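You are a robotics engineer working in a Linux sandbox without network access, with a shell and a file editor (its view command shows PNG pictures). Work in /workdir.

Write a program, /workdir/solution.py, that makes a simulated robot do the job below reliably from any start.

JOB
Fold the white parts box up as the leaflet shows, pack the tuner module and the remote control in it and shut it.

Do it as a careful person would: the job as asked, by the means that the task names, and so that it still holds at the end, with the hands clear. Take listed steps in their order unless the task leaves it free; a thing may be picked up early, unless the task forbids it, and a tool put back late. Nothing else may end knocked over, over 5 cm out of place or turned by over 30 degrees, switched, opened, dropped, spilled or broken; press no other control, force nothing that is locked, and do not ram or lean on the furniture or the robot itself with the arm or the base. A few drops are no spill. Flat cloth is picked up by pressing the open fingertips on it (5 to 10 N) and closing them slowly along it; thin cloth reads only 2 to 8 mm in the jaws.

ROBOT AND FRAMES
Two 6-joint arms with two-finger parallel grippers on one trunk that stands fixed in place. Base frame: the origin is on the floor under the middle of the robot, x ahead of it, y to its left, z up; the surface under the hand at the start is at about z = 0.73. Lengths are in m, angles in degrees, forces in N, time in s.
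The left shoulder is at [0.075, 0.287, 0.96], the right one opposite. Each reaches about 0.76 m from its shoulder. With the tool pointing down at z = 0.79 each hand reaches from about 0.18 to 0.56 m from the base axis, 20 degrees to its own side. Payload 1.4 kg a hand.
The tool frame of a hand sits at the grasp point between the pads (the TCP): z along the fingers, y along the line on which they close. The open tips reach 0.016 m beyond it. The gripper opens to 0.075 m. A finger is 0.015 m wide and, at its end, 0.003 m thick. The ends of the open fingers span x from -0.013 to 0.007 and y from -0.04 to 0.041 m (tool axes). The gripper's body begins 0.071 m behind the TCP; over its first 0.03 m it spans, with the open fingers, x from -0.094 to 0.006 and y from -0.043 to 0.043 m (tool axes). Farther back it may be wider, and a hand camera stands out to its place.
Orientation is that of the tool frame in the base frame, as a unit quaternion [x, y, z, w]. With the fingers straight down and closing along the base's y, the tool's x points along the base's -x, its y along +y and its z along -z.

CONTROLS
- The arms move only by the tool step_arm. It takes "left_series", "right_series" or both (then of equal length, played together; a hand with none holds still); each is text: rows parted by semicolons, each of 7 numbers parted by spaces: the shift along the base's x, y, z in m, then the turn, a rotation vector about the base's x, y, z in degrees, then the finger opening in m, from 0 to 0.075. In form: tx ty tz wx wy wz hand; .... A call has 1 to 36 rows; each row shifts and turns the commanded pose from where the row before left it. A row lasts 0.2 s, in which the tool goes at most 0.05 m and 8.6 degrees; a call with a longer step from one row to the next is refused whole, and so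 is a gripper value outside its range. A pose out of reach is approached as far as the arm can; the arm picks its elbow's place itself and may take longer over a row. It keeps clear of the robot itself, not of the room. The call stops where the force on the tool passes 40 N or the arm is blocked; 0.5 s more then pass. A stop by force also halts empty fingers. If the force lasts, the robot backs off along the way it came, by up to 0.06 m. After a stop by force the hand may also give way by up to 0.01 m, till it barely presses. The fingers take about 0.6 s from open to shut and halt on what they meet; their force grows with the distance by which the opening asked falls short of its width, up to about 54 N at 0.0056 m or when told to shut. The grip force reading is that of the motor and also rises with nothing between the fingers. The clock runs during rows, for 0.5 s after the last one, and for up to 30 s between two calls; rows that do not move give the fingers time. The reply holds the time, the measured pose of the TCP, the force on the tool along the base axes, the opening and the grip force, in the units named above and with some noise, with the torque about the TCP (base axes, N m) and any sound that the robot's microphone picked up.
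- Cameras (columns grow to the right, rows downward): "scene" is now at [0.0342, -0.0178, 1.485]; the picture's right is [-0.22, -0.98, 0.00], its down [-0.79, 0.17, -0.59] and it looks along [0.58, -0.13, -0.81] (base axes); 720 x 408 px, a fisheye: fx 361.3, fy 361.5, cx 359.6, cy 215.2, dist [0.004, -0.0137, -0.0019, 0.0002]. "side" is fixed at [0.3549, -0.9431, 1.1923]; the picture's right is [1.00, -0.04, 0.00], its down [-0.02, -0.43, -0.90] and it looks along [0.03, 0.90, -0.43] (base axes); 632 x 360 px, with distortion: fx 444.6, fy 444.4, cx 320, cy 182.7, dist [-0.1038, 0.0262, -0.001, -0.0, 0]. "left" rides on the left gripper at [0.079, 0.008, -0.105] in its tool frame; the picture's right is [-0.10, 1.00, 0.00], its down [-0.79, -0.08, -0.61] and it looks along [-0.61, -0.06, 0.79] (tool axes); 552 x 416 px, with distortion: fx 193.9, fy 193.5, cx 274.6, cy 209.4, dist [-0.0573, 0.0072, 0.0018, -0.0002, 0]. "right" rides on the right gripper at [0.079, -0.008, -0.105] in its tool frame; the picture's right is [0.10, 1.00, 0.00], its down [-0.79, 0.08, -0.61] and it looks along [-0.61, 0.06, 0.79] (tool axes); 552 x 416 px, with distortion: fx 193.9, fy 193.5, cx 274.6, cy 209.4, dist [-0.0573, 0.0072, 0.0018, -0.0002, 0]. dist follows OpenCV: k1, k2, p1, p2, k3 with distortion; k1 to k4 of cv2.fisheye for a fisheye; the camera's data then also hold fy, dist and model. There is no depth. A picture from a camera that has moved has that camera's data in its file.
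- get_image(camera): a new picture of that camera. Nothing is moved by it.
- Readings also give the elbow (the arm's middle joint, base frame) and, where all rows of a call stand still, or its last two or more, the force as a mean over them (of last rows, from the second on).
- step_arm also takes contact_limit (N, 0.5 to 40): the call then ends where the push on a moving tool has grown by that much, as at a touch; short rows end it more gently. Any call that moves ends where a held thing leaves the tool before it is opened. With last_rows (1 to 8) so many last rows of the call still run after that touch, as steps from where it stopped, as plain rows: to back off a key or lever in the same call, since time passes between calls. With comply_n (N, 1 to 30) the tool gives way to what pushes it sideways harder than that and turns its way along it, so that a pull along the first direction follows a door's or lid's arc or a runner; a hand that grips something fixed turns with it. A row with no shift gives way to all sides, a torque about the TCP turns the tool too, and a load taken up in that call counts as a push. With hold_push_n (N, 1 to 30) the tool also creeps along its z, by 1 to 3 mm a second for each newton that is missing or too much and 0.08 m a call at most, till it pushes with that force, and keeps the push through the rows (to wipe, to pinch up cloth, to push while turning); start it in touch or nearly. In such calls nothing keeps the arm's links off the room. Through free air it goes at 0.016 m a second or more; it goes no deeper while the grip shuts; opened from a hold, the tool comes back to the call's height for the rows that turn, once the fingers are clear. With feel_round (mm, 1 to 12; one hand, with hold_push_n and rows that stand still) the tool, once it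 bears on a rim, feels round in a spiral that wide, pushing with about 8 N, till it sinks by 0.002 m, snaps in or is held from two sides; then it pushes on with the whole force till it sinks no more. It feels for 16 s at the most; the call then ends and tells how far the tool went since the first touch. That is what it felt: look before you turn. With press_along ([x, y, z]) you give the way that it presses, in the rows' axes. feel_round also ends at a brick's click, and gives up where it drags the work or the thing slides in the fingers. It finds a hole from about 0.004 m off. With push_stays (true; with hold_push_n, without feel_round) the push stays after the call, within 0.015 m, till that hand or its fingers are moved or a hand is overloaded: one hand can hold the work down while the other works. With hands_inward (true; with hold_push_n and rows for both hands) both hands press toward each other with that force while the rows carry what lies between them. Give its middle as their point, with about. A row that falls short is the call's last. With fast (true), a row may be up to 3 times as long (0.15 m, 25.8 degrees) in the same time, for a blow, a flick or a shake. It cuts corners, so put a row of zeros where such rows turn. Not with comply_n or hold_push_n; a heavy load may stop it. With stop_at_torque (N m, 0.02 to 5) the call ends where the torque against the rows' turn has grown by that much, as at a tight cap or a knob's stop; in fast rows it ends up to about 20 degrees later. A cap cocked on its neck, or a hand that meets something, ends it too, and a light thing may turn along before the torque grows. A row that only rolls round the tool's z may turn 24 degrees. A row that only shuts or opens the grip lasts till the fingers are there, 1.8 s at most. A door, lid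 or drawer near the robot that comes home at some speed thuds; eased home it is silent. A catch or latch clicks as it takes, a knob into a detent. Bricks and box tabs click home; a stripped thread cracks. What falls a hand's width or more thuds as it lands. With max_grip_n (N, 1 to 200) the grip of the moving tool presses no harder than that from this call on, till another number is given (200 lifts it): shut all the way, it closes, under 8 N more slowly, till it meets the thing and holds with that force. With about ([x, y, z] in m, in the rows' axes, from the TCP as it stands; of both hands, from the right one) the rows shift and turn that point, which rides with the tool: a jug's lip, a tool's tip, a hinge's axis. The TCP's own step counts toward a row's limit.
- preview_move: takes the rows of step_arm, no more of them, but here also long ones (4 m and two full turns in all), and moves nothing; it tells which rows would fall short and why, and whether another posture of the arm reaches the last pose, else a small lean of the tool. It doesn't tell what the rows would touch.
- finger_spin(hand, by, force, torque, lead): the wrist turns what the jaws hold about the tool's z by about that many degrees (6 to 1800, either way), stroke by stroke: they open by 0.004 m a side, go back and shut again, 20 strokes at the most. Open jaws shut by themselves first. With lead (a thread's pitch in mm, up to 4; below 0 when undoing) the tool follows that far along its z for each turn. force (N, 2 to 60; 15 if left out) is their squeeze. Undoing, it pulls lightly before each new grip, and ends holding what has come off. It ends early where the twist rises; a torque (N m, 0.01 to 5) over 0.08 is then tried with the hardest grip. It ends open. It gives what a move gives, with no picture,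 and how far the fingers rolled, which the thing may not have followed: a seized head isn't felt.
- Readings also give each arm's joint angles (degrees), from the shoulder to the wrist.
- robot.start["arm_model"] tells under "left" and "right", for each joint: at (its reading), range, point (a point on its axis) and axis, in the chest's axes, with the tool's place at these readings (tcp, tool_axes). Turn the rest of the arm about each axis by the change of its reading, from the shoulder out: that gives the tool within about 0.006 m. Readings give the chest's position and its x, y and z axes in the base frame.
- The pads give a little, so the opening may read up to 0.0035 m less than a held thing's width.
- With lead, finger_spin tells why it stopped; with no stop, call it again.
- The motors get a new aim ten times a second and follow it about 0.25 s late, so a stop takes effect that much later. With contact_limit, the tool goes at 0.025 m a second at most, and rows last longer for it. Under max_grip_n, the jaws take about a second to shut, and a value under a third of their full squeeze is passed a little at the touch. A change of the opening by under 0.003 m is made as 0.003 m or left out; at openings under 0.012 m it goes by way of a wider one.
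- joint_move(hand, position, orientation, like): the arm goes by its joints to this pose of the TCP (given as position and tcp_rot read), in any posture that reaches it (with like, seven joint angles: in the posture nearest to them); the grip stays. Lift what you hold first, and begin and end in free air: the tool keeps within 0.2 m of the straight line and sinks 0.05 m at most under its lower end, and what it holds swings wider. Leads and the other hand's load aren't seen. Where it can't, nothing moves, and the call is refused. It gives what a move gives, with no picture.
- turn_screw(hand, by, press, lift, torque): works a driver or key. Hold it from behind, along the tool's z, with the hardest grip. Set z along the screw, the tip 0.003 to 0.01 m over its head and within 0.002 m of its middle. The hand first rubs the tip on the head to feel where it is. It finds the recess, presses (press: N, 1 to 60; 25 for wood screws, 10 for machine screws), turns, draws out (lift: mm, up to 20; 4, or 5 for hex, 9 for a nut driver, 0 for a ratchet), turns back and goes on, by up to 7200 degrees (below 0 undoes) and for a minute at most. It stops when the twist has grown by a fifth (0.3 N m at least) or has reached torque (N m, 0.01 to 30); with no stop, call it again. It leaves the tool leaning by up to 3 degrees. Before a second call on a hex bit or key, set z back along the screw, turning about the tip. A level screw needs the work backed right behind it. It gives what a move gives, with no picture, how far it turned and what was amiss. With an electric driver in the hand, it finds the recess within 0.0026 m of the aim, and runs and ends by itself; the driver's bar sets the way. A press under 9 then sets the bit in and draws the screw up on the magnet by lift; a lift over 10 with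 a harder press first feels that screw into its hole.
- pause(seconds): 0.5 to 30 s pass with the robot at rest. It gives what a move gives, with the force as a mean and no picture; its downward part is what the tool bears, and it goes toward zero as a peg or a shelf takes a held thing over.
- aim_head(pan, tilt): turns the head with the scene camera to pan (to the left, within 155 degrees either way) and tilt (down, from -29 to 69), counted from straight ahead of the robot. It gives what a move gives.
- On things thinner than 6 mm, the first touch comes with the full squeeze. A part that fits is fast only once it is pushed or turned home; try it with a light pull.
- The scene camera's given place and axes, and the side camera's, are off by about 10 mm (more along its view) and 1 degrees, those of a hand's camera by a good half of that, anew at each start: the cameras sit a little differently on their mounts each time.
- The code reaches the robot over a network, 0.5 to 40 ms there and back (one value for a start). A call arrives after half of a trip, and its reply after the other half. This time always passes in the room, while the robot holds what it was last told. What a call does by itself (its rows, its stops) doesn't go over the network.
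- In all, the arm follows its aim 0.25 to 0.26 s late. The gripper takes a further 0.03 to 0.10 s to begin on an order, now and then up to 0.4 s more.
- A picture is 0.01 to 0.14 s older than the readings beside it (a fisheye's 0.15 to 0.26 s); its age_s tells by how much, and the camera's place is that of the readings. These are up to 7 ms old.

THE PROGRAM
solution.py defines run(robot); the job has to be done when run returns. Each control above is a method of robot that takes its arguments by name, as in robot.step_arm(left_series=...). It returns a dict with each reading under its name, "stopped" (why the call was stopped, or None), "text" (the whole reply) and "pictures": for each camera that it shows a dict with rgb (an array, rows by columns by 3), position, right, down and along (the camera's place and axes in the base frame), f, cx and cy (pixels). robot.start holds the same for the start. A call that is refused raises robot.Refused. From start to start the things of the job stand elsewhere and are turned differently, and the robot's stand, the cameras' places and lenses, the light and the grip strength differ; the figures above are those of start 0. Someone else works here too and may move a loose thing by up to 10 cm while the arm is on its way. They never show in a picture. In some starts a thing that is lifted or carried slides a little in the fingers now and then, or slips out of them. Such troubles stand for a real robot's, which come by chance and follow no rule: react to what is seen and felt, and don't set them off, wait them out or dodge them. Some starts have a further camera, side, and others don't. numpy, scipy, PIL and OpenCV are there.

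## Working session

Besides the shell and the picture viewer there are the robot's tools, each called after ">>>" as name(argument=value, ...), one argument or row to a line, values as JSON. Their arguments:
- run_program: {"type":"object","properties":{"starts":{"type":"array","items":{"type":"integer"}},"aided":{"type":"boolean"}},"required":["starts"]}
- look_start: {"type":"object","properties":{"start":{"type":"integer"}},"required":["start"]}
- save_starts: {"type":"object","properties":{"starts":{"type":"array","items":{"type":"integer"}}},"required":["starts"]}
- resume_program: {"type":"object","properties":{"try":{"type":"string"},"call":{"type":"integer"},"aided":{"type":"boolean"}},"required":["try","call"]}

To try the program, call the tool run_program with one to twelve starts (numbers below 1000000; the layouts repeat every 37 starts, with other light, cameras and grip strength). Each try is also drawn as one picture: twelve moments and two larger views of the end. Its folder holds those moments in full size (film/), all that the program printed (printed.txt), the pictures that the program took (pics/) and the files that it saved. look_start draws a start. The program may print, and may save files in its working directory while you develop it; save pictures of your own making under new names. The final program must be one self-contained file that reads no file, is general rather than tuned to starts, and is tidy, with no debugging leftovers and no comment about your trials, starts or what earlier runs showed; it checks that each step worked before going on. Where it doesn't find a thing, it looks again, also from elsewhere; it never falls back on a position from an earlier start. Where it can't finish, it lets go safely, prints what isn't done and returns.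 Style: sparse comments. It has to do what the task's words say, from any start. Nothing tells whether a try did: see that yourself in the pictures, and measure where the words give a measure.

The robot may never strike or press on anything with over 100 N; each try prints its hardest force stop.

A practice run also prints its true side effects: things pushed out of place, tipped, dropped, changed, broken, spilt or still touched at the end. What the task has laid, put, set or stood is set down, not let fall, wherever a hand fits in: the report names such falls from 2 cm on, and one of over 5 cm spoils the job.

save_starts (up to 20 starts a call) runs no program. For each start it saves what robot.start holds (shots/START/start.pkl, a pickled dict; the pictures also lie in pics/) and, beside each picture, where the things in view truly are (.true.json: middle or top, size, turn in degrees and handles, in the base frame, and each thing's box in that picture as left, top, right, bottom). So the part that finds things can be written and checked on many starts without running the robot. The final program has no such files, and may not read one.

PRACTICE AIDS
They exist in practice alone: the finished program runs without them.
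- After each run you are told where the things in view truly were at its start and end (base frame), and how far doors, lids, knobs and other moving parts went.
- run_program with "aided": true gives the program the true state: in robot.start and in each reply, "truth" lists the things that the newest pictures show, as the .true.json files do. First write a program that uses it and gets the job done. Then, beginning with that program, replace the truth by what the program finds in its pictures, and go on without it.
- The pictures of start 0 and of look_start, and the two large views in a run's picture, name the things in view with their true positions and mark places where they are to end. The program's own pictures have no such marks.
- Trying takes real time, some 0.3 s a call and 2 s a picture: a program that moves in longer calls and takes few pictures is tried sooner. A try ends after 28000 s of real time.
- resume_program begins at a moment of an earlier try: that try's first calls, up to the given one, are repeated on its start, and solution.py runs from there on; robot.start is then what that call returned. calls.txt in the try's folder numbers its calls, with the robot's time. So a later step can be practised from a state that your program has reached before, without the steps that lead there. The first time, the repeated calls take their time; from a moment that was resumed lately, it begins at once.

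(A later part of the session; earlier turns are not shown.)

```bash
cd /workdir; cat src/f_fold.py
```

```text
# ---------------------------------------------------------------- folding with one hand

class Edge:
    """A panel with a free edge: its crease's middle, the way out from there, its width, places to take it."""

    def __init__(self, middle, out, width, places):
        self.middle, self.out, self.width, self.places = vec(*middle, 0), out, width, places
        self.along = np.cross(Z, out)


EDGES = {'top': Edge((0, -129.6), -Y, 63.4, (0, -15, 15)), 'flap': Edge((0, 262.6), Y, 49.6, (0, -40, 40)),
         'right side': Edge((96.5, 0), X, 58.2, (0, -45, 45)), 'left side': Edge((-96.5, 0), -X, 58.2, (0, -45, 45)),
         'right wing': Edge((92, 213), X, 50.1, (0, -10, 10)), 'left wing': Edge((-92, 213), -X, 50.1, (0, -10, 10))}
BENDS = {'side': (55, 90), 'wing': (55, 90), 'top': (10, 17), 'flap': (42, 55)}
LEAN = 45.0
KEPT = 0.49, 0.6
CREEP = 0.025


def pinching(box, edge, key, inset, lean=-2.5, opening=OPEN, push=0.0, torque=0.0, height=CARD, squeeze=0.0):
    """One fingertip on the parent panel, so far inside the crease, with the hand leaning inward."""
    place, side, pitch = key
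    along = box.way(*edge.along)
    camera = azimuth(along * side)
    R = rot(-along * lean) @ attitude(camera, camera, pitch)
    tip = TIP + (6 * np.sign(pitch), -np.sign(R[:, 1] @ box.way(*edge.out)) * opening / 2, 0)
    spot = box.point(*(edge.middle + edge.along * place - edge.out * inset + Z * height))
    return Way(spot, R, tip, opening - squeeze, -Z * push, -along * torque)


def plan_fold(rig, box, name):
    edge, card, options = EDGES[name], box.standing(family(name)), []
    states = [(12, -2.5, OPEN, 22, -500), (12, 25, 60, 19, 250), (15, LEAN, 60, 19, 250), (25, LEAN, 20, 19, 250)]
    for hand, *key in itertools.product(HANDS, edge.places, (1, -1), (-25, -12, 0, 12, 25)):
        ways = [pinching(box, edge, key, *state) for state in states[:2 if name == 'top' else 4]]
        options.append(Option(rig, hand, key, ways, card, abs(key[2]) / 33 + abs(key[0]) / 66, ways[1:]))
    return best(options)


def angle_of(box, name):
    return box.angles[name] + box.angles['inner'] * (name == 'top') + box.angles['back'] * (name == 'lid')


def expect_fold(rig, name, angle, sigma):
    if name == 'top':
        rig.belief.expect('top', angle / 2, 3)
        rig.belief.expect('inner', angle / 2, sigma)
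    else:
        rig.belief.expect(name, angle, sigma)
    rig.belief.doubt(SLOTS['box'], (4, 4, 1.5))


def inset_for(edge, angle):
    return min(69 - edge.width * cos(angle) - CARD * sin(angle), 0.85 * edge.width)


def dwell(angle, top, aim):
    """How long to hold a crease at the top angle for it to creep to its aim, rather too briefly."""
    left = angle + 4 if angle > 0.42 * top else max(min(top * KEPT[1], top - 25), angle)
    return float(np.clip((aim - left) / ((top - left) * CREEP), 0, 2 if top < aim + 10 else 12))


def pinch(rig, hand, name, key, aim, most):
    """Pins the parent panel with one finger and bends the panel up with the other."""
    box, edge = rig.box, EDGES[name]
    angle, width = angle_of(box, name), edge.width
    inset = inset_for(edge, angle)

    def way(*state, **more):
        return pinching(box, edge, key, inset, *state, **more)

    def opening(lean, angle):
        if angle < 90 + lean:
            return inset * cos(lean) + width * cos(angle - lean) + 1.5
        return (inset * sin(angle) + CARD) / sin(angle - lean)

    def carried(lean):
        """The panel's angle while its edge sticks to the outer pad."""
        return lean + np.degrees(np.arcsin(min((width * sin(angle) + inset * sin(lean)) / width, 1))) - 0.001

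    first, torque = (-2.5, -500) if angle < 8 else (0, 0)
    slides = carried(most) > most + 50
    if slides:
        top = min(aim / KEPT[1], 90 + most + np.degrees(np.arcsin(inset * cos(most) / width)), 165)
        end = opening(most, top)
    else:
        top, end = carried(most), opening(most, carried(most)) - 4
    wait = dwell(angle, top, aim) if most < LEAN else 0
    bite = 7 if angle < 8 else 5
    rows = [way(first, height=z) for z in (5, 3, 2)]
    rows += [way(first, OPEN, 22 * t, torque * t) for t in np.linspace(0.2, 1, 5)]
    rig.play({hand: rows}, max_grip_n=16 if angle < 25 else 13)
    rows = [way(first, opening(0, carried(0)), 22, torque, squeeze=bite)] * 2
    for lean in np.linspace(first, most, int((most - first) / 7) + 2)[1:]:
        span = max(opening(lean, carried(lean)), end)
        rows.append(way(lean, span, 20, 250, squeeze=min(bite + 2, span - end + 5 * (not slides))))
    if slides:
        rows += [way(most, g, 20, 250, squeeze=min(bite, g - end)) for g in np.linspace(span, end, 8)[1:]]
    rows += [rows[-1]] * (1 + int(wait * 5))
    back = [(most, end + 10, 16), (most, end + 22, 13), (most - 7, end + 35, 11), (most - 14, end + 48, 9), (most - 21, OPEN, 7)]
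    rows += [way(lean, min(g, OPEN), push) for lean, g, push in back]
    rows += through(rows[-1], way(12, OPEN, 3), way(5, height=6))
    if rig.attempt({hand: rows})[0]:
        here = rig.arms[hand].way.at(rows[0].tip * (1, rig.arms[hand].width / rows[0].opening, 1))
        rig.play({hand: [here.but(opening=g, tip=here.tip * (1, g / here.opening, 1)) for g in np.linspace(here.opening + 10, OPEN, 4)]})
    rig.go(hand, way(height=14), way(height=70), way(height=75).moved(box.way(*edge.out) * -40 * (top > 110)), max_grip_n=200)
    note(rig, hand, 'pinch from %.0f inset %.0f top %.0f end %.0f wait %.1f' % (angle, inset, top, end, wait))  #D
    expect_fold(rig, name, min(max(min(top - 17, top * KEPT[0]), angle) + wait * (top - angle) * CREEP, aim), 12)


def fold(rig, name, worker):
    """Bends a panel, pinch by pinch, till it stays at its least angle."""
    edge, hand, key, (least, aim) = EDGES[name], worker.hand, worker.key, BENDS[name.split()[-1]]

    def hover(height):
        return pinching(rig.box, edge, key, inset_for(edge, angle_of(rig.box, name)), height=height)
    rig.park(other(hand))
    rig.approach(hand, hover(75))
    angles = [-9, -9, -9]
    while True:
        angles.append(angle_of(rig.box, name))
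        if angles[-1] >= least or angles[-1] < angles[-4] + 2:
            return
        rig.go(hand, hover(70), hover(14))
        rig.look(hand)
        rig.go(hand, hover(8))
        pinch(rig, hand, name, key, aim, LEAN if aim > 30 else 28)
        rig.look(hand)


# ---------------------------------------------------------------- folding with two hands

STIFF = 0.014
HOLDS = {'side': [(-55, y) for y in (0, -50, 50)] + [(x, y) for y in (-100, 100, -160, 160) for x in (-50, 0)],
         'wing': [(x, y) for y in (240, 195, 150, 100) for x in (-60, 0)]}
CREASING = {'side': (145, 10), 'wing': (166, 0)}


def pressing(box, name, key, angle, off=0.0, load=0.0, weight=0.0):
    """Shut fingers against a panel at this angle: on its edge while it is low, then on its outer face."""
    edge, (place, camera, lean, pitch) = EDGES[name], key
    out, along = box.way(*edge.out), box.way(*edge.along)
    R = rot(along * lean) @ rot(out * pitch) @ attitude(azimuth(-out) + camera)
    up, inward = out * cos(angle) + Z * sin(angle), Z * cos(angle) - out * sin(angle)
    rim = box.point(*(edge.middle + edge.along * place + Z * CARD / 2)) + up * edge.width - inward * (CARD / 2 + off)
    shank = max(angle, 90 - lean)
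    spot = rim - (out * cos(shank) + Z * sin(shank)) * 11
    tip = TIP + np.clip(3 * (R.T @ (inward if angle > 90 else -out)), -1, 1) * (6, 3, 0)
    spring = STIFF * np.ptp(PANELS[name][3] @ edge.along[:2]) * (12 + 0.47 * angle) / (edge.width - 11)
    return Way(spot, R, tip, 0.0, inward * load * spring - (Z + out * 0.15) * weight)


def plan_press(rig, box, name):
    edge, card, workers, kind = EDGES[name], box.standing(family(name)), [], name.split()[-1]
    top, weight = CREASING[kind]
    for hand, *key in itertools.product(HANDS, edge.places, range(-135, 181, 45), (-10, 5), (0, -25, 25)):
        ways = [pressing(box, name, key, *state) for state in ((55, 12), (110, 0, 1), (top, 0, 1, weight))]
        cost = 0.2 * (key[2] < 0) + abs(key[3]) / 60 + abs(key[0]) / 300 + 0.4 * (abs(key[1]) > 90)
        workers.append(Option(rig, hand, key, ways, card, cost))
    swept = np.concatenate([box.folded({name: angle}).standing() for angle in (90, 130, top)])
    return with_holder(rig, box, workers, [(x * (edge.out[0] or 1), y, CARD) for x, y in HOLDS[kind]], swept)


def press_over(rig, name, worker, holder):
    """Pushes a panel over and holds it down till its crease has set, while the other hand holds the box."""
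    hand, key, (top, weight) = worker.hand, worker.key, CREASING[name.split()[-1]]

    def way(*state):
        return pressing(rig.box, name, key, *state)
    rig.park(hand)
    hold(rig, holder)
    rig.approach(hand, way(rig.box.angles[name], 14).moved(Z * 45))
    angle = rig.box.angles[name]
    rows = through(rig.arms[hand].way, way(angle, 14).moved(Z * 12), way(angle, 12), way(angle))
    rows += [way(a, 0, min((a - angle) / 30, 1)) for a in np.linspace(angle, top - 9, 11)[1:]]
    rig.play({hand: rows + line(rows[-1], way(top, 0, 1, weight), 5)})
    rig.call('pause', seconds=7)
    note(rig, hand, 'pressed')  #D
    rows = line(rig.arms[hand].way, way(top - 12, 0, 0.8), 5)
    rows += [way(a, 0, 0.8 * max(a - 100, 0) / (top - 112)) for a in np.linspace(top - 12, 75, 9)[1:]]
    rig.play({hand: rows + through(rows[-1], way(75, 5).moved(Z * 45))})
    note(rig, hand, 'up')  #D
    rig.belief.expect(name, 0.595 * top, 8)
    for child in family(name)[1:]:
        rig.belief.expect(child, -7, 10)
    rig.look(hand)
    rig.park(hand)
    release(rig, holder.hand)
    rig.belief.expect(name, rig.box.angles[name], 5)
    rig.look(holder.hand)
```

```bash
cd /workdir; cat src/k_job.py src/z_debug.py
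```

```text
# ---------------------------------------------------------------- the job

class Step:
    """Its planner and its moves, the angles that it usually leaves, and the least sum of these that will do."""

    def __init__(self, name, planner, moves, subject=(), usual=None, least=0, need=0.35):
        self.name, self.planner, self.moves, self.subject = name, planner, moves, subject
        self.usual, self.least, self.need = usual or {}, least, need

    def plan(self, rig, box):
        return self.planner(rig, box, *self.subject)

    def done(self, rig):
        if not self.usual:
            return self.subject[0].packed
        return sum(rig.box.angles[name] for name in self.usual) >= self.least


def stages(first, things):
    """The leaflet's steps, in groups that can be done with the box at one place."""
    def raising_steps(name, usual, least):
        return [Step(f'bend up the {name}', plan_fold, fold, [name], {name: 62}, 50),
                Step(f'crease the {name}', plan_press, press_over, [name], {name: usual}, least)]
    second = other(first)
    ears = [Step(f'fold in the {side} {end} ear', plan_ear, fold_ear, [f'{side} {end} ear'], {f'{side} {end} ear': 90}, EARS[end][0] - 2)
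            for side in (first, second) for end in ('front', 'back')]
    return [raising_steps(first + ' side', 87, 77),
            [*raising_steps(second + ' side', 87, 77), *ears,
             Step('bend the top of the front wall', plan_fold, fold, ['top'], {'top': 8, 'inner': 8}, 8),
             Step('roll the front wall over the ears', plan_roll, roll_front, (), {'front': 90, 'top': 82, 'inner': 98}, 255)],
            [*raising_steps(first + ' wing', 100, 88), *raising_steps(second + ' wing', 100, 88),
             Step('bend up the flap', plan_fold, fold, ['flap'], {'flap': 45}, 38)],
            [Step('lift the lid', plan_lift, lift_lid, (), {'back': 16, 'lid': 15}, 20, 0.3),
             Step('raise the back wall', plan_raise, raise_back, (), {'back': 46}, 34, 0.12)],
            [*(Step(f'pack the {thing.name}', plan_put, pack, [thing]) for thing in things),
             Step('shut the lid', plan_lid, shut_lid, (), {'back': 88, 'lid': 92}, 174)]]


def find_box(rig, efforts):
    for pan in (0, 15, -15):
        rig.stand_back(pan)
        shot = rig.shot('scene')
        if rig.glance(shot, efforts, least=0.5):
            return shot
    raise Trouble('the box was not found')


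def survey(rig, things):
    shot = find_box(rig, ANYWHERE)
    rig.park()
    for hand in HANDS:
        rig.glance(rig.shot(hand), least=0.55)
    rig.table = Table(rig.belief.camera(*shot[:3]), rig.box, shot[3])
    rig.belief.table = rig.table.edge, rig.table.foot
    note(rig, None, 'table', rig.belief.table)  #D
    for thing in things:
        if not sight(rig, thing, shot, vec(450, 0, TABLE), 680):
            locate(rig, thing)
        rig.table.single_out(thing)


def let_go(rig):
    """Sets down what is carried, takes the load off both hands and draws them clear, the holding one last."""
    if rig.carrying:
        (hand, way), rig.carrying = rig.carrying, None
        if rig.arms[hand].width > 12:
            rig.travel({hand: way.moved(Z * 30)})
            set_down(rig, hand, way, OPEN)
    for hand in sorted(HANDS, key=lambda hand: -rig.arms[hand].way.force[2]):
        arm = rig.arms[hand]
        here = arm.here().at(TIP).but(opening=min(arm.width + 20, OPEN) if arm.width > 1.5 else 0.0)
        for away in (-here.R[:, 2] * 80, Z * 80, Z * 30) if here.p[2] < rig.box.cloud()[:, 2].max() + 70 else ():
            try:
                rig.play({hand: [here] * 3 + through(here, here.moved(Z * 5), here.moved(Z * 5 + away))}, max_grip_n=200)
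                break
            except Trouble:
                here = arm.here().at(TIP)
        rig.rest(hand)
    for hand in HANDS:
        rig.park(hand)


def recover(rig, step):
    """Lets go, and sees afresh how things stand."""
    let_go(rig)
    # Ears are left to the hands' cameras, as the head's sees them edge on.
    for name in step.usual:
        rig.belief.expect(name, rig.box.angles[name], 5 if 'ear' in name else 25)
    *view, balls = find_box(rig, FAR)
    for name in step.usual:
        rig.belief.expect(name, rig.box.angles[name], 12 if 'ear' in name else 7)
    for thing in () if step.usual else step.subject:
        thing.packed = thing.lifted and thing.lies_in(rig.belief.camera(*view), rig.box, balls)
        if not thing.packed:
            locate(rig, thing)


def perform(rig, steps, eager):
    step, rig.failed = steps[0], set()
    for _ in range(6):
        if step.done(rig):
            return
        options = []
        try:
            options = arrange(rig, steps, eager)
            step.moves(rig, *step.subject, *options)
        except Trouble as trouble:
            print(f'Trying again to {step.name}: {trouble}.')
            recover(rig, step)
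        rig.failed |= {(option.hand, option.key) for option in options[:1]}
    if not step.done(rig):
        raise Trouble(f'it failed to {step.name}')


def run(robot):
    rig, left = Rig(robot), ['the whole job']
    rig = begin(robot)  #D
    things = [Thing('tuner module', 70, False, -17), Thing('remote control', 120, True, 33)]
    try:
        survey(rig, things)
        first = max(HANDS, key=lambda side: plan_fold(rig, rig.box, side + ' side')[1].worth)
        rig.first, rig.things = first, things  #D
        groups = stages(first, things)
        left = [step.name for group in groups for step in group]
        for group in groups:
            for k in range(len(group)):
                perform(rig, group[k:], k == 0 and group is not groups[0])
                left.pop(0)
        rig.park()
        print('The box is folded, packed and shut.')
    except Trouble as trouble:
        print(f'Stopped, as {trouble}. Not done: {", ".join(left)}.')
        try:
            let_go(rig)
        except Trouble as trouble:
            print(f'The hands may not be clear: {trouble}.')
    note(rig, None, 'END', {short(n): v for n, v in D.angles.items()}, 'real %.0f cpu %.0f' % (time.time() - D.t0, time.process_time()))  #D


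# ================================================================ debugging
import os, pickle, sys, time
np.set_printoptions(precision=1, suppress=True, linewidth=200)
TRUE = {'front wall': 'front', 'wall top': 'top', 'inner wall': 'inner', 'back wall': 'back', 'lid flap': 'flap',
        'right lid wing': 'right wing', 'left lid wing': 'left wing'}
class D: calls = 0; angles = {}; pose = None; things = {}; shown = {}; cheat = True; tilt = 0; t0 = time.time(); z = 0
def short(n): return ''.join(w[0].upper() for w in n.split()[:-1]) + n.split()[-1]
def fmt(v, d=0): return ' '.join('%.*f' % (d, x) for x in v)
def take_truth(reply):
    for t in reply.get('truth') or []:
        n = t['name'][16:]; n = TRUE.get(n, n)
        if t['name'] == 'white parts box': D.pose = vec(t['centre'][0] * 1000, t['centre'][1] * 1000, t['yaw']); D.tilt = t['tilt']; D.z = t['centre'][2] * 1000 - 731
        elif t['name'].startswith('white parts box') and 'now' in t: D.angles[n] = t['now']
        else: D.things[t['name']] = t
def note(rig, hand, *words):
    out = [D.calls, *words]
    if hand:
        a = rig.arms[hand]; b = rig.box; w = a.here(); J = jacobian(hand, a.q, a.way.tip)[:3]; W = 1 / (FRICTION * STIFFNESS + 30)
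        F = np.linalg.lstsq(np.r_[J.T * W[:, None], np.eye(3) / 20], np.r_[STIFFNESS * (inverse(hand, *a.command) - a.q) * W, ZERO], rcond=None)[0]
        out += ['|', hand[0], 'tip', fmt((w.p - b.origin) @ b.axes), 'err', fmt((w.p - a.way.p) @ b.axes), 'F', fmt(F @ b.axes), 'g %.1f' % a.width]
        if rig.arms[other(hand)].way.force.any() and rig.reply[other(hand) + '_force'][2] < 9: out += ['HOLD', rig.reply[other(hand) + '_force'][2]]
    ch = {n: v for n, v in D.angles.items() if abs(v - D.shown.get(n, 0)) > 1.5}; D.shown.update(ch)
    out += ['|', *('%s %.0f' % (short(n), v) for n, v in ch.items())]
    if D.pose is not None:
        d = D.pose - D.shown.get('pose', D.pose); d[2] = wrap(d[2])
        if abs(d).max() > 2 or D.tilt > 1.5: out += ['| box moved', fmt(d), 'tilt %.0f' % D.tilt]
        if abs(d).max() > 2 or 'pose' not in D.shown: D.shown['pose'] = D.pose
    print(' '.join(map(str, out)).replace('np.float64', '').replace("'", ''))
def save(rig):
    os.makedirs('st', exist_ok=True)
    if rig.table and not os.path.exists('table.pkl'): pickle.dump(rig.table, open('table.pkl', 'wb'))
    pickle.dump(({'lying': rig.table.things if rig.table else [], **{k: v for k, v in vars(rig).items() if k not in ('robot', 'reply', 'table')}}, {k: v for k, v in vars(D).items() if k[0] != '_'}), open('st/%d.pkl' % D.calls, 'wb'))
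_call, _attempt, _rest, _glance, _picture = Rig.call, Rig.attempt, Rig.rest, Rig.glance, Rig.picture
def call(rig, control, **kw):
    r = _call(rig, control, **kw); D.calls += 1; take_truth(r)
    extra = [l[:170] for l in r['text'].split('\n') if 'left_position' in r and not l.startswith(('left_', 'right_', 'time', 'chest', 'head', 'left joints', 'right joints', 'stops so far'))]
    if extra: print('  ', D.calls, '>>', extra, [fmt(r[h + '_force']) for h in HANDS] if r['stopped'] else '')
    return r
def attempt(rig, *a, **k): r = _attempt(rig, *a, **k); save(rig); return r
def rest(rig, hand): _rest(rig, hand); save(rig)
def picture(rig, name):
    cam = _picture(rig, name); c = copy.copy(cam); del c.red, c.blue, c.grey, c.light, c.warmth
    pickle.dump(dict(cam=c, name=name, q={h: a.q for h, a in rig.arms.items()}, width={h: a.width for h, a in rig.arms.items()}, belief=rig.belief, balls=rig.blockers(name), angles=dict(D.angles), pose=D.pose, things=D.things), open('p_%03d_%s.pkl' % (D.calls, name), 'wb'))
    D.last = cam; return cam
def glance(rig, shot, *a, **kw):
    name = shot[0]; found = _glance(rig, shot, *a, **kw)
    if D.pose is None: return found
    d = rig.belief.x[18:21] - D.pose; d[2] = wrap(d[2]); A = rig.box.angles
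    bad = {short(n): '%.0f/%.0f' % (A[n], v) for n, v in D.angles.items() if abs(A[n] - v) > 5.5 and n not in ('top', 'inner')}
    if abs(A['top'] + A['inner'] - D.angles.get('top', 0) - D.angles.get('inner', 0)) > 6: bad['roll'] = '%.0f+%.0f' % (A['top'], A['inner'])
    if not found or bad or abs(d[:2]).max() > 12 or abs(d[2]) > 4 or name == 'scene':
        print('  ', D.calls, 'VISION', name, found, '%.2f' % rig.belief.share, fmt(d, 1), bad)
    return found
def note_route(rig, hand, ways):
    arm = rig.arms[hand]; cloud = rig.box.cloud(); gaps = []
    for w in ways:
        b = arm_balls(hand, arm.joints(w) + arm.error, w.opening)
        gaps.append([(cdist(b[:, :3], cloud).min(1) - b[:, 3]).min(), (rig.table.room(b[:, :3]) - b[:, 3]).min() if rig.table else 99, gap(b, rig.arms[other(hand)].balls())])
    gaps = np.array(gaps)
    if gaps.min() < 12: print('  ', D.calls, 'ROUTE', hand, 'gaps', fmt(gaps.min(0)), 'at', gaps.argmin(0), 'of', len(gaps))
def note_thing(rig, th, name, found):
    T = D.things.get(th.name)
    if T and th.p is not None:
        e = (th.p - vec(*T['centre']) * 1000) @ rot(Z * (T['yaw'] + 90))
        print('  ', D.calls, 'SEEN', th.name[:6], name, found, '%.2f' % th.score, 'at', fmt(th.p[:2]), 'err', fmt(e[:2]), '%.0f' % (wrap(2 * (th.yaw - T['yaw'] - 90)) / 2), 'z %.0f tilt %.0f' % (T['centre'][2] * 1000 - 738, T['tilt']))
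    else: print('  ', D.calls, 'SEEN', th.name[:6], name, found, '%.2f' % th.score)
Rig.call, Rig.attempt, Rig.rest, Rig.glance, Rig.picture = call, attempt, rest, glance, picture
class Loader(pickle.Unpickler):
    def find_class(self, module, name): return globals()[name] if name in ('Belief', 'Arm', 'Way', 'Camera', 'Option', 'Thing', 'Shape', 'Table', 'TopView') else super().find_class(module, name)
def load(f): return Loader(open(f, 'rb')).load()
def begin(robot, state=None):
    sys.stdout = open('log.txt', 'w', buffering=1)
    import types; sys.modules.setdefault(Rig.__module__, types.SimpleNamespace(**globals()))
    if not state:
        take_truth(robot.start); return Rig(robot)
    rig = Rig.__new__(Rig); rig.carrying = None; rig.heard = ''; a, d = load('/workdir/runs/%s/st/%d.pkl' % state); vars(rig).update(a)
    rig.table = load('/workdir/runs/%s/table.pkl' % state[0]); rig.table.things = rig.lying; del rig.lying
    for k, v in d.items(): setattr(D, k, v)
    rig.robot, rig.reply = robot, robot.start; take_truth(robot.start)
    for arm in rig.arms.values(): arm.read(robot.start)
    return rig

def overlay(cam, shape, balls, scale=2):
    e = Outline(cam, shape, balls, (180, 570)); off, found = e.measure(cam, 2); im = cv2.resize(cam.rgb[..., ::-1], None, fx=scale, fy=scale, interpolation=cv2.INTER_CUBIC).copy()
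    for p, o, f in zip(e.at, off, found): cv2.circle(im, tuple(np.round((p + 0.5) * scale - 0.5).astype(int).tolist()), 1, (0, 200, 0) if f and abs(o) < 1.2 else (255, 100, 0) if f else (0, 0, 255), -1)
    return im

def carry_on(robot, state, name, stop=None):
    rig = begin(robot, state); going = False
    try:
        for g, group in enumerate(stages(rig.first, rig.things)):
            for k, st in enumerate(group):
                going |= name in st.name
                if going:
                    perform(rig, group[k:], k == 0 and g > 0)
                    if stop and stop in st.name: return
    except Trouble as e: print('STOPPED', e); let_go(rig)
    note(rig, None, 'END', {short(n): v for n, v in D.angles.items()})
def offline(run, call):
    rig = Rig.__new__(Rig); a, d = load('/workdir/runs/%s/st/%d.pkl' % (run, call)); vars(rig).update(a)
    rig.table = load('/workdir/runs/%s/table.pkl' % run); rig.table.things = rig.lying
    for k, v in d.items(): setattr(D, k, v)
    return rig
```

```bash
cd /workdir; cat src/d_rig.py src/e_plan.py
```

```text
# ---------------------------------------------------------------- moving

LOOKOUT = vec(-10, -23, 100, 78, 86, -9)


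class Way:
    """The pose of a point that rides on the tool, the opening, and the force and torque to exert there."""

    def __init__(self, p, R, tip=ZERO, opening=OPEN, force=ZERO, torque=ZERO):
        self.p, self.R, self.tip, self.opening, self.force, self.torque = p, R, tip, opening, force, torque

    def but(self, **changes):
        return Way(**{**vars(self), **changes})

    def moved(self, shift):
        return self.but(p=self.p + shift)

    def at(self, tip):
        shift = self.R @ (tip - self.tip)
        return self.but(p=self.p + shift, tip=tip, torque=self.torque - np.cross(shift, self.force))


def line(a, b, count=None):
    a = a.at(b.tip)
    turn = rotvec(b.R @ a.R.T)
    count = count or int(max(norm(b.p - a.p) / 30, norm(turn) / 7, norm(b.force - a.force) / 4)) + 1
    return [b.but(p=a.p + (b.p - a.p) * t, R=rot(turn * t) @ a.R, force=a.force + (b.force - a.force) * t,
                  torque=a.torque + (b.torque - a.torque) * t) for t in np.arange(1, count + 1) / count]


def through(*ways):
    return [way for a, b in zip(ways, ways[1:]) for way in line(a, b)]


def raised(hand, q, height):
    """The posture with the wrist lifted till the hand is above this height."""
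    q, pitch = q.copy(), q[1:4].sum()
    for _ in range(12):
        points, axes, p, R = chain(hand, q)
        balls = hand_balls(p, R, OPEN)
        short = np.clip(height - (balls[:, 2] - balls[:, 3]).min(), 0, 40)
        if short < 1:
            break
        moves = np.radians(np.cross(axes[1], points[3] - points[1:3]))
        step = np.linalg.solve([moves @ np.cross(axes[1], Z), moves[:, 2]], [0, short])
        q[1:3] += step if q[2] + step[1] > 30 else (short / moves[0, 2], 0)
        q[3] = np.clip(pitch - q[1] - q[2], LOW[3] + 4, HIGH[3] - 4)
    return q


class Arm:
    """The joints are springs with friction, so each command lies beyond its aim by the load and the friction."""

    def __init__(self, hand, belief, reply):
        self.hand, self.belief = hand, belief
        self.read(reply)
        self.command, self.way = self.pose, Way(*self.pose)
        self.park = inverse(hand, vec(300, 340 if hand == 'left' else -340, 940), DOWN)

    def read(self, reply):
        self.pose = (vec(*reply[self.hand + '_position']) * 1000,
                     Rotation.from_quat(reply[self.hand + '_tcp_rot']).as_matrix())
        self.q, self.width = inverse(self.hand, *self.pose), reply[self.hand + '_grip_width'] * 1000

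    @property
    def error(self):
        return self.belief.x[SLOTS[self.hand]]

    def here(self):
        return Way(*forward(self.hand, self.q + self.error), opening=self.way.opening).at(self.way.tip)

    def balls(self):
        return arm_balls(self.hand, self.q + self.error, self.width)

    def joints(self, way):
        return inverse(self.hand, way.p - way.R @ way.tip, way.R) - self.error

    def strain(self, q, way):
        if not (way.force.any() or way.torque.any()):
            return 0
        return jacobian(self.hand, q, way.tip).T @ np.r_[way.force, way.torque] / STIFFNESS

    def commands(self, ways):
        last, drag = self.q, np.clip((inverse(self.hand, *self.command) - self.q) / FRICTION, -1, 1)
        for way in ways:
            q = np.clip(self.joints(way), LOW, HIGH)
            p, R = forward(self.hand, q + self.error)
            if norm(p + R @ way.tip - way.p) > 20:
                raise Trouble(f'the {self.hand} hand does not reach its aim')
            last, drag = q, np.clip(drag + (q - last) / 0.1, -1, 1)
            yield forward(self.hand, np.clip(q + FRICTION * drag + self.strain(q, way), LOW + 0.5, HIGH - 0.5))

    def route(self, goal, height):
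        """Up, across by the joints, and down."""
        first, last = self.q + self.error, self.joints(goal) + self.error
        a, b = raised(self.hand, first, height), raised(self.hand, last, height)
        across = [raised(self.hand, q, height) for q in np.linspace(a, b, int(abs(b - a).max() / 3) + 2)[1:]]
        ways = [self.here().at(ZERO)]
        for k, q in enumerate([*np.linspace(first, a, 8), *across, *np.linspace(b, last, 8)]):
            way = Way(*forward(self.hand, q), opening=self.way.opening if k < 8 else goal.opening)
            if norm(way.p - ways[-1].p) > 24 or norm(rotvec(way.R @ ways[-1].R.T)) > 4.5:
                ways.append(way)
        return ways[1:] + [goal]


class Rig:
    def __init__(self, robot):
        self.robot, self.reply, self.heard = robot, robot.start, ''
        self.table, self.carrying, self.failed = None, None, set()
        self.belief = Belief({hand: fit_mount(robot.start['pictures'][hand], hand) for hand in HANDS})
        self.arms = {hand: Arm(hand, self.belief, robot.start) for hand in HANDS}

    @property
    def box(self):
        return self.belief.shape()

    def call(self, control, **arguments):
        try:
            reply = getattr(self.robot, control)(**arguments)
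        except self.robot.Refused as refusal:
            raise Trouble(f'{control} was refused: {refusal}') from None
        if 'left_position' in reply:
            self.reply = reply
            self.heard += ''.join(re.findall('heard:.*', reply['text']))
            for arm in self.arms.values():
                arm.read(reply)
        return reply

    def attempt(self, paths, **options):
        """Plays the ways of one or both hands. Returns why they were cut short, if they were, and what is left."""
        count = max(map(len, paths.values()))
        paths = {hand: list(ways) + [ways[-1]] * (count - len(ways)) for hand, ways in paths.items()}
        poses = {hand: [self.arms[hand].command, *self.arms[hand].commands(ways)] for hand, ways in paths.items()}
        rows, aims, stop, reached = {hand: [] for hand in paths}, [], None, count - 1
        for k in range(count):
            steps = {hand: (p[k + 1][0] - p[k][0], rotvec(p[k + 1][1] @ p[k][1].T)) for hand, p in poses.items()}
            parts = int(max(max(norm(shift) / 48, norm(turn) / 8.4) for shift, turn in steps.values())) + 1
            aims += [k] * parts
            for hand, (shift, turn) in steps.items():
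                row = *shift / parts / 1000, *turn / parts, np.clip(paths[hand][k].opening, 0, OPEN) / 1000
                rows[hand] += [' '.join(f'{v:.6f}' for v in row)] * parts
        for i in range(0, len(aims), 36):
            reply = self.call('step_arm', **{hand + '_series': ';'.join(rows[hand][i:i + 36]) for hand in rows}, **options)
            stop = reply['stopped'] or 'out of reach' in reply['text'] and 'out of reach'
            if stop:
                row = re.search(r'row (\d+)', stop)
                reached = aims[min(i + (int(row[1]) - 1 if row else 0), len(aims) - 1)]
                break
        for hand in paths:
            arm = self.arms[hand]
            arm.command, arm.way = poses[hand][-1], paths[hand][-1]
            if stop:
                arm.way = arm.here().but(opening=arm.width)
        if stop == 'out of reach':
            for hand in paths:
                self.rest(hand)
        elif stop:
            for arm in self.arms.values():
                arm.command = arm.pose
        return stop, {hand: ways[reached:] for hand, ways in paths.items()}

    def play(self, paths, **options):
        """Card that springs off the pads is reported as a lost load. With nothing carried, the move goes on."""
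        for _ in range(5):
            stop, paths = self.attempt(paths, **options)
            if not stop:
                return
            if 'left the tool' not in stop or self.carrying:
                break
            for hand, arm in self.arms.items():
                if arm.way.force.any():
                    self.attempt({hand: line(arm.way.but(force=ZERO), arm.way)})
        raise Trouble(f'a move was cut short: {stop}')

    def go(self, hand, *ways, **options):
        self.play({hand: through(self.arms[hand].way, *ways)}, **options)

    def rest(self, hand):
        """Ties the command to the pose that the arm has, as rows only ever add to it."""
        arm = self.arms[hand]
        p, R = arm.pose
        self.call('joint_move', hand=hand, position=list(p / 1000), orientation=list(Rotation.from_matrix(R).as_quat()),
                  like=list(self.reply[hand + '_joint angles']))
        arm.command, arm.way = (p, R), arm.here()

    def travel(self, goals):
        """Takes hands over the box to these ways, or to their parking places where there is none."""
        height, paths = max(self.box.cloud()[:, 2].max(), TABLE + 55) + 30, {}
        for hand, goal in goals.items():
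            arm = self.arms[hand]
            goal = goal or Way(*forward(hand, arm.park + arm.error))
            if abs(arm.joints(goal) - arm.q).max() > 2 or abs(goal.opening - arm.way.opening) > 1:
                paths[hand] = arm.route(goal, height)
                note_route(self, hand, paths[hand])  #D
        if paths:
            self.play(paths)

    def park(self, *hands):
        self.travel(dict.fromkeys(hands or HANDS))

    def picture(self, name):
        return Camera(self.call('get_image', camera=name)['pictures'][name])

    def blockers(self, name):
        return np.concatenate([np.delete(arm.balls(), np.s_[BARE:len(HAND)], 0) if hand == name
                               else arm.balls() * (1, 1, 1, 1.2) for hand, arm in self.arms.items()])

    def shot(self, name):
        return name, self.picture(name), self.arms[name].q if name in HANDS else None, self.blockers(name)

    def glance(self, shot, *efforts, **options):
        found = self.belief.update(*shot, *efforts, **options)
        for arm in self.arms.values():
            if not arm.way.force.any():
                arm.way = arm.here()
        return found

    def look(self, hand):
        """Brings the belief up to date by the camera of a hand that is in free air, and in doubt by the head's too."""
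        self.rest(hand)
        shot, before = self.shot(hand), self.box
        if not self.glance(shot, least=0.58):
            seen = self.glance(self.shot('scene'), FAR, least=0.5)
            if not self.glance(shot, least=0.42) and not seen:
                raise Trouble('the box is not where it was')
        self.compare(before, 45)

    def watch(self):
        """Makes sure by the head's camera that the box has stayed."""
        before = self.box
        self.glance(self.shot('scene'), FAR, least=0.5)
        self.compare(before, 15)

    def compare(self, before, most):
        if norm(self.box.origin - before.origin) > most or abs(self.box.yaw - before.yaw) > most / 3:
            raise Trouble('the box has moved')

    def approach(self, hand, way):
        self.travel({hand: way})
        self.look(hand)

    def stand_back(self, pan=0):
        """Clears the head's view of the table."""
        self.travel({hand: Way(*forward(hand, LOOKOUT)) for hand in HANDS})
        self.call('aim_head', pan=pan, tilt=55)
        self.call('pause', seconds=0.5)


# ---------------------------------------------------------------- choosing postures

class Option:
    """One way to do a step: the room that the arm takes for it, and its least margin (1 is ample)."""

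    def __init__(self, rig, hand, key, ways, card, cost=0.0, passing=(), spare=0.0):
        self.hand, self.key = hand, tuple(key)
        self.cost = cost + 1.5 * ((hand, self.key) in rig.failed)
        self.margin, rooms = 1.2, []
        arm, upper = rig.arms[hand], np.s_[len(HAND):len(HAND) + 5]
        for way in ways:
            q = arm.joints(way)
            aim = q + arm.strain(q, way)
            self.limit((np.minimum(q, aim) - LOW) / 10, (HIGH - np.maximum(q, aim)) / 10, (min(q[2], aim[2]) - 30) / 20)
            if self.margin < 0:
                self.margin -= 1
                break
            balls = arm_balls(hand, q + arm.error, way.opening)
            gripper = balls[:len(HAND)]
            self.limit(chest_gap(np.delete(balls, upper, 0)) / 20,
                       (rig.table.room(balls[:, :3]) - balls[:, 3]) / 15,
                       (gripper[:, 2] - gripper[:, 3] - TABLE - 3)[HAND[:, 2] < -30] / 10)
            if len(card):
                self.limit((cdist(balls[:, :3], card).min(1) - balls[:, 3] - spare) / 12)
            if way.force[2] < -8:
                self.limit((way.p[0] - rig.table.edge - 8) / 15)
            rooms.append(balls)
            if way.force.any():
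                # The robot keeps its commanded pose clear of itself, and takes a far one for being blocked.
                rooms.append(np.delete(arm_balls(hand, aim, way.opening), np.s_[BARE:upper.stop], 0))
                (p, R), (far, turned) = forward(hand, q), forward(hand, aim)
                stretch = max(norm(far - p) / 130, norm(rotvec(turned @ R.T)) / 23.5)
                self.limit(chest_gap(rooms[-1]) / 20, ((1.7 if way in passing else 1) - stretch) / 0.2)
        self.room = np.concatenate(rooms) if self.margin > -1 else None

    def limit(self, *margins):
        self.margin = min(self.margin, *map(np.min, margins))

    @property
    def worth(self):
        return 3 * min(self.margin, 1) - self.cost


def best(options):
    """The margin of the best option, and the option."""
    option = max(options, key=lambda option: option.worth - 9 * (option.margin < 0))
    return option.margin, option


def best_pair(workers, holders):
    """The worth and margin of the best two options that keep the arms apart, and the two."""
    workers, holders = (sorted((o for o in options if o.margin > -1), key=lambda o: -o.worth)
                        for options in (workers, holders))
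    found = (-np.inf, -9, None, None)
    for a in workers:
        for b in holders:
            if min(a.worth - b.cost, b.worth - a.cost) > found[0]:
                margin = min(a.margin, b.margin, gap(a.room, b.room) / 25, 1)
                found = max(found, (3 * margin - a.cost - b.cost - 9 * (margin < 0), margin, a, b), key=lambda f: f[0])
    return found


def holding(box, key, push=0.0):
    """Shut fingers that press on a spot of the box."""
    spot, toward, tilt, camera = key
    return Way(box.point(*spot), attitude(toward + camera, toward, tilt), TIP, 0.0, -Z * push)


def holders(rig, box, hand, spots, card, push=18):
    side = 1 if hand == 'left' else -1
    keys = itertools.product(spots, side * vec(50, 90, 130), (10, 25, 40), (0, -45, 45, -90, 90))
    return [Option(rig, hand, key, [holding(box, key, push)], card, key[2] / 100 + spots.index(key[0]) * 0.03) for key in keys]


def with_holder(rig, box, workers, spots, card):
    """The best of these options together with a hold by the other hand."""
    found = [(-np.inf, -9, None, None)]
    for hand in HANDS:
        own = [option for option in workers if option.hand == hand and option.margin > 0]
        if own:
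            found.append(best_pair(own, holders(rig, box, other(hand), spots, card)))
    return max(found, key=lambda f: f[0])[1:]


def hold(rig, option, push=18):
    hand, key = option.hand, option.key
    rig.approach(hand, holding(rig.box, key).moved(Z * 75))
    way = holding(rig.box, key)
    rig.go(hand, way.moved(Z * 6), way.moved(Z * 2), way, way.but(force=-Z * push))


def release(rig, hand):
    way = rig.arms[hand].way.but(force=ZERO, torque=ZERO)
    up = -way.R[:, 2]
    rig.go(hand, way, way.moved(Z * 8), way.moved(Z * 8 + up * 70))
```

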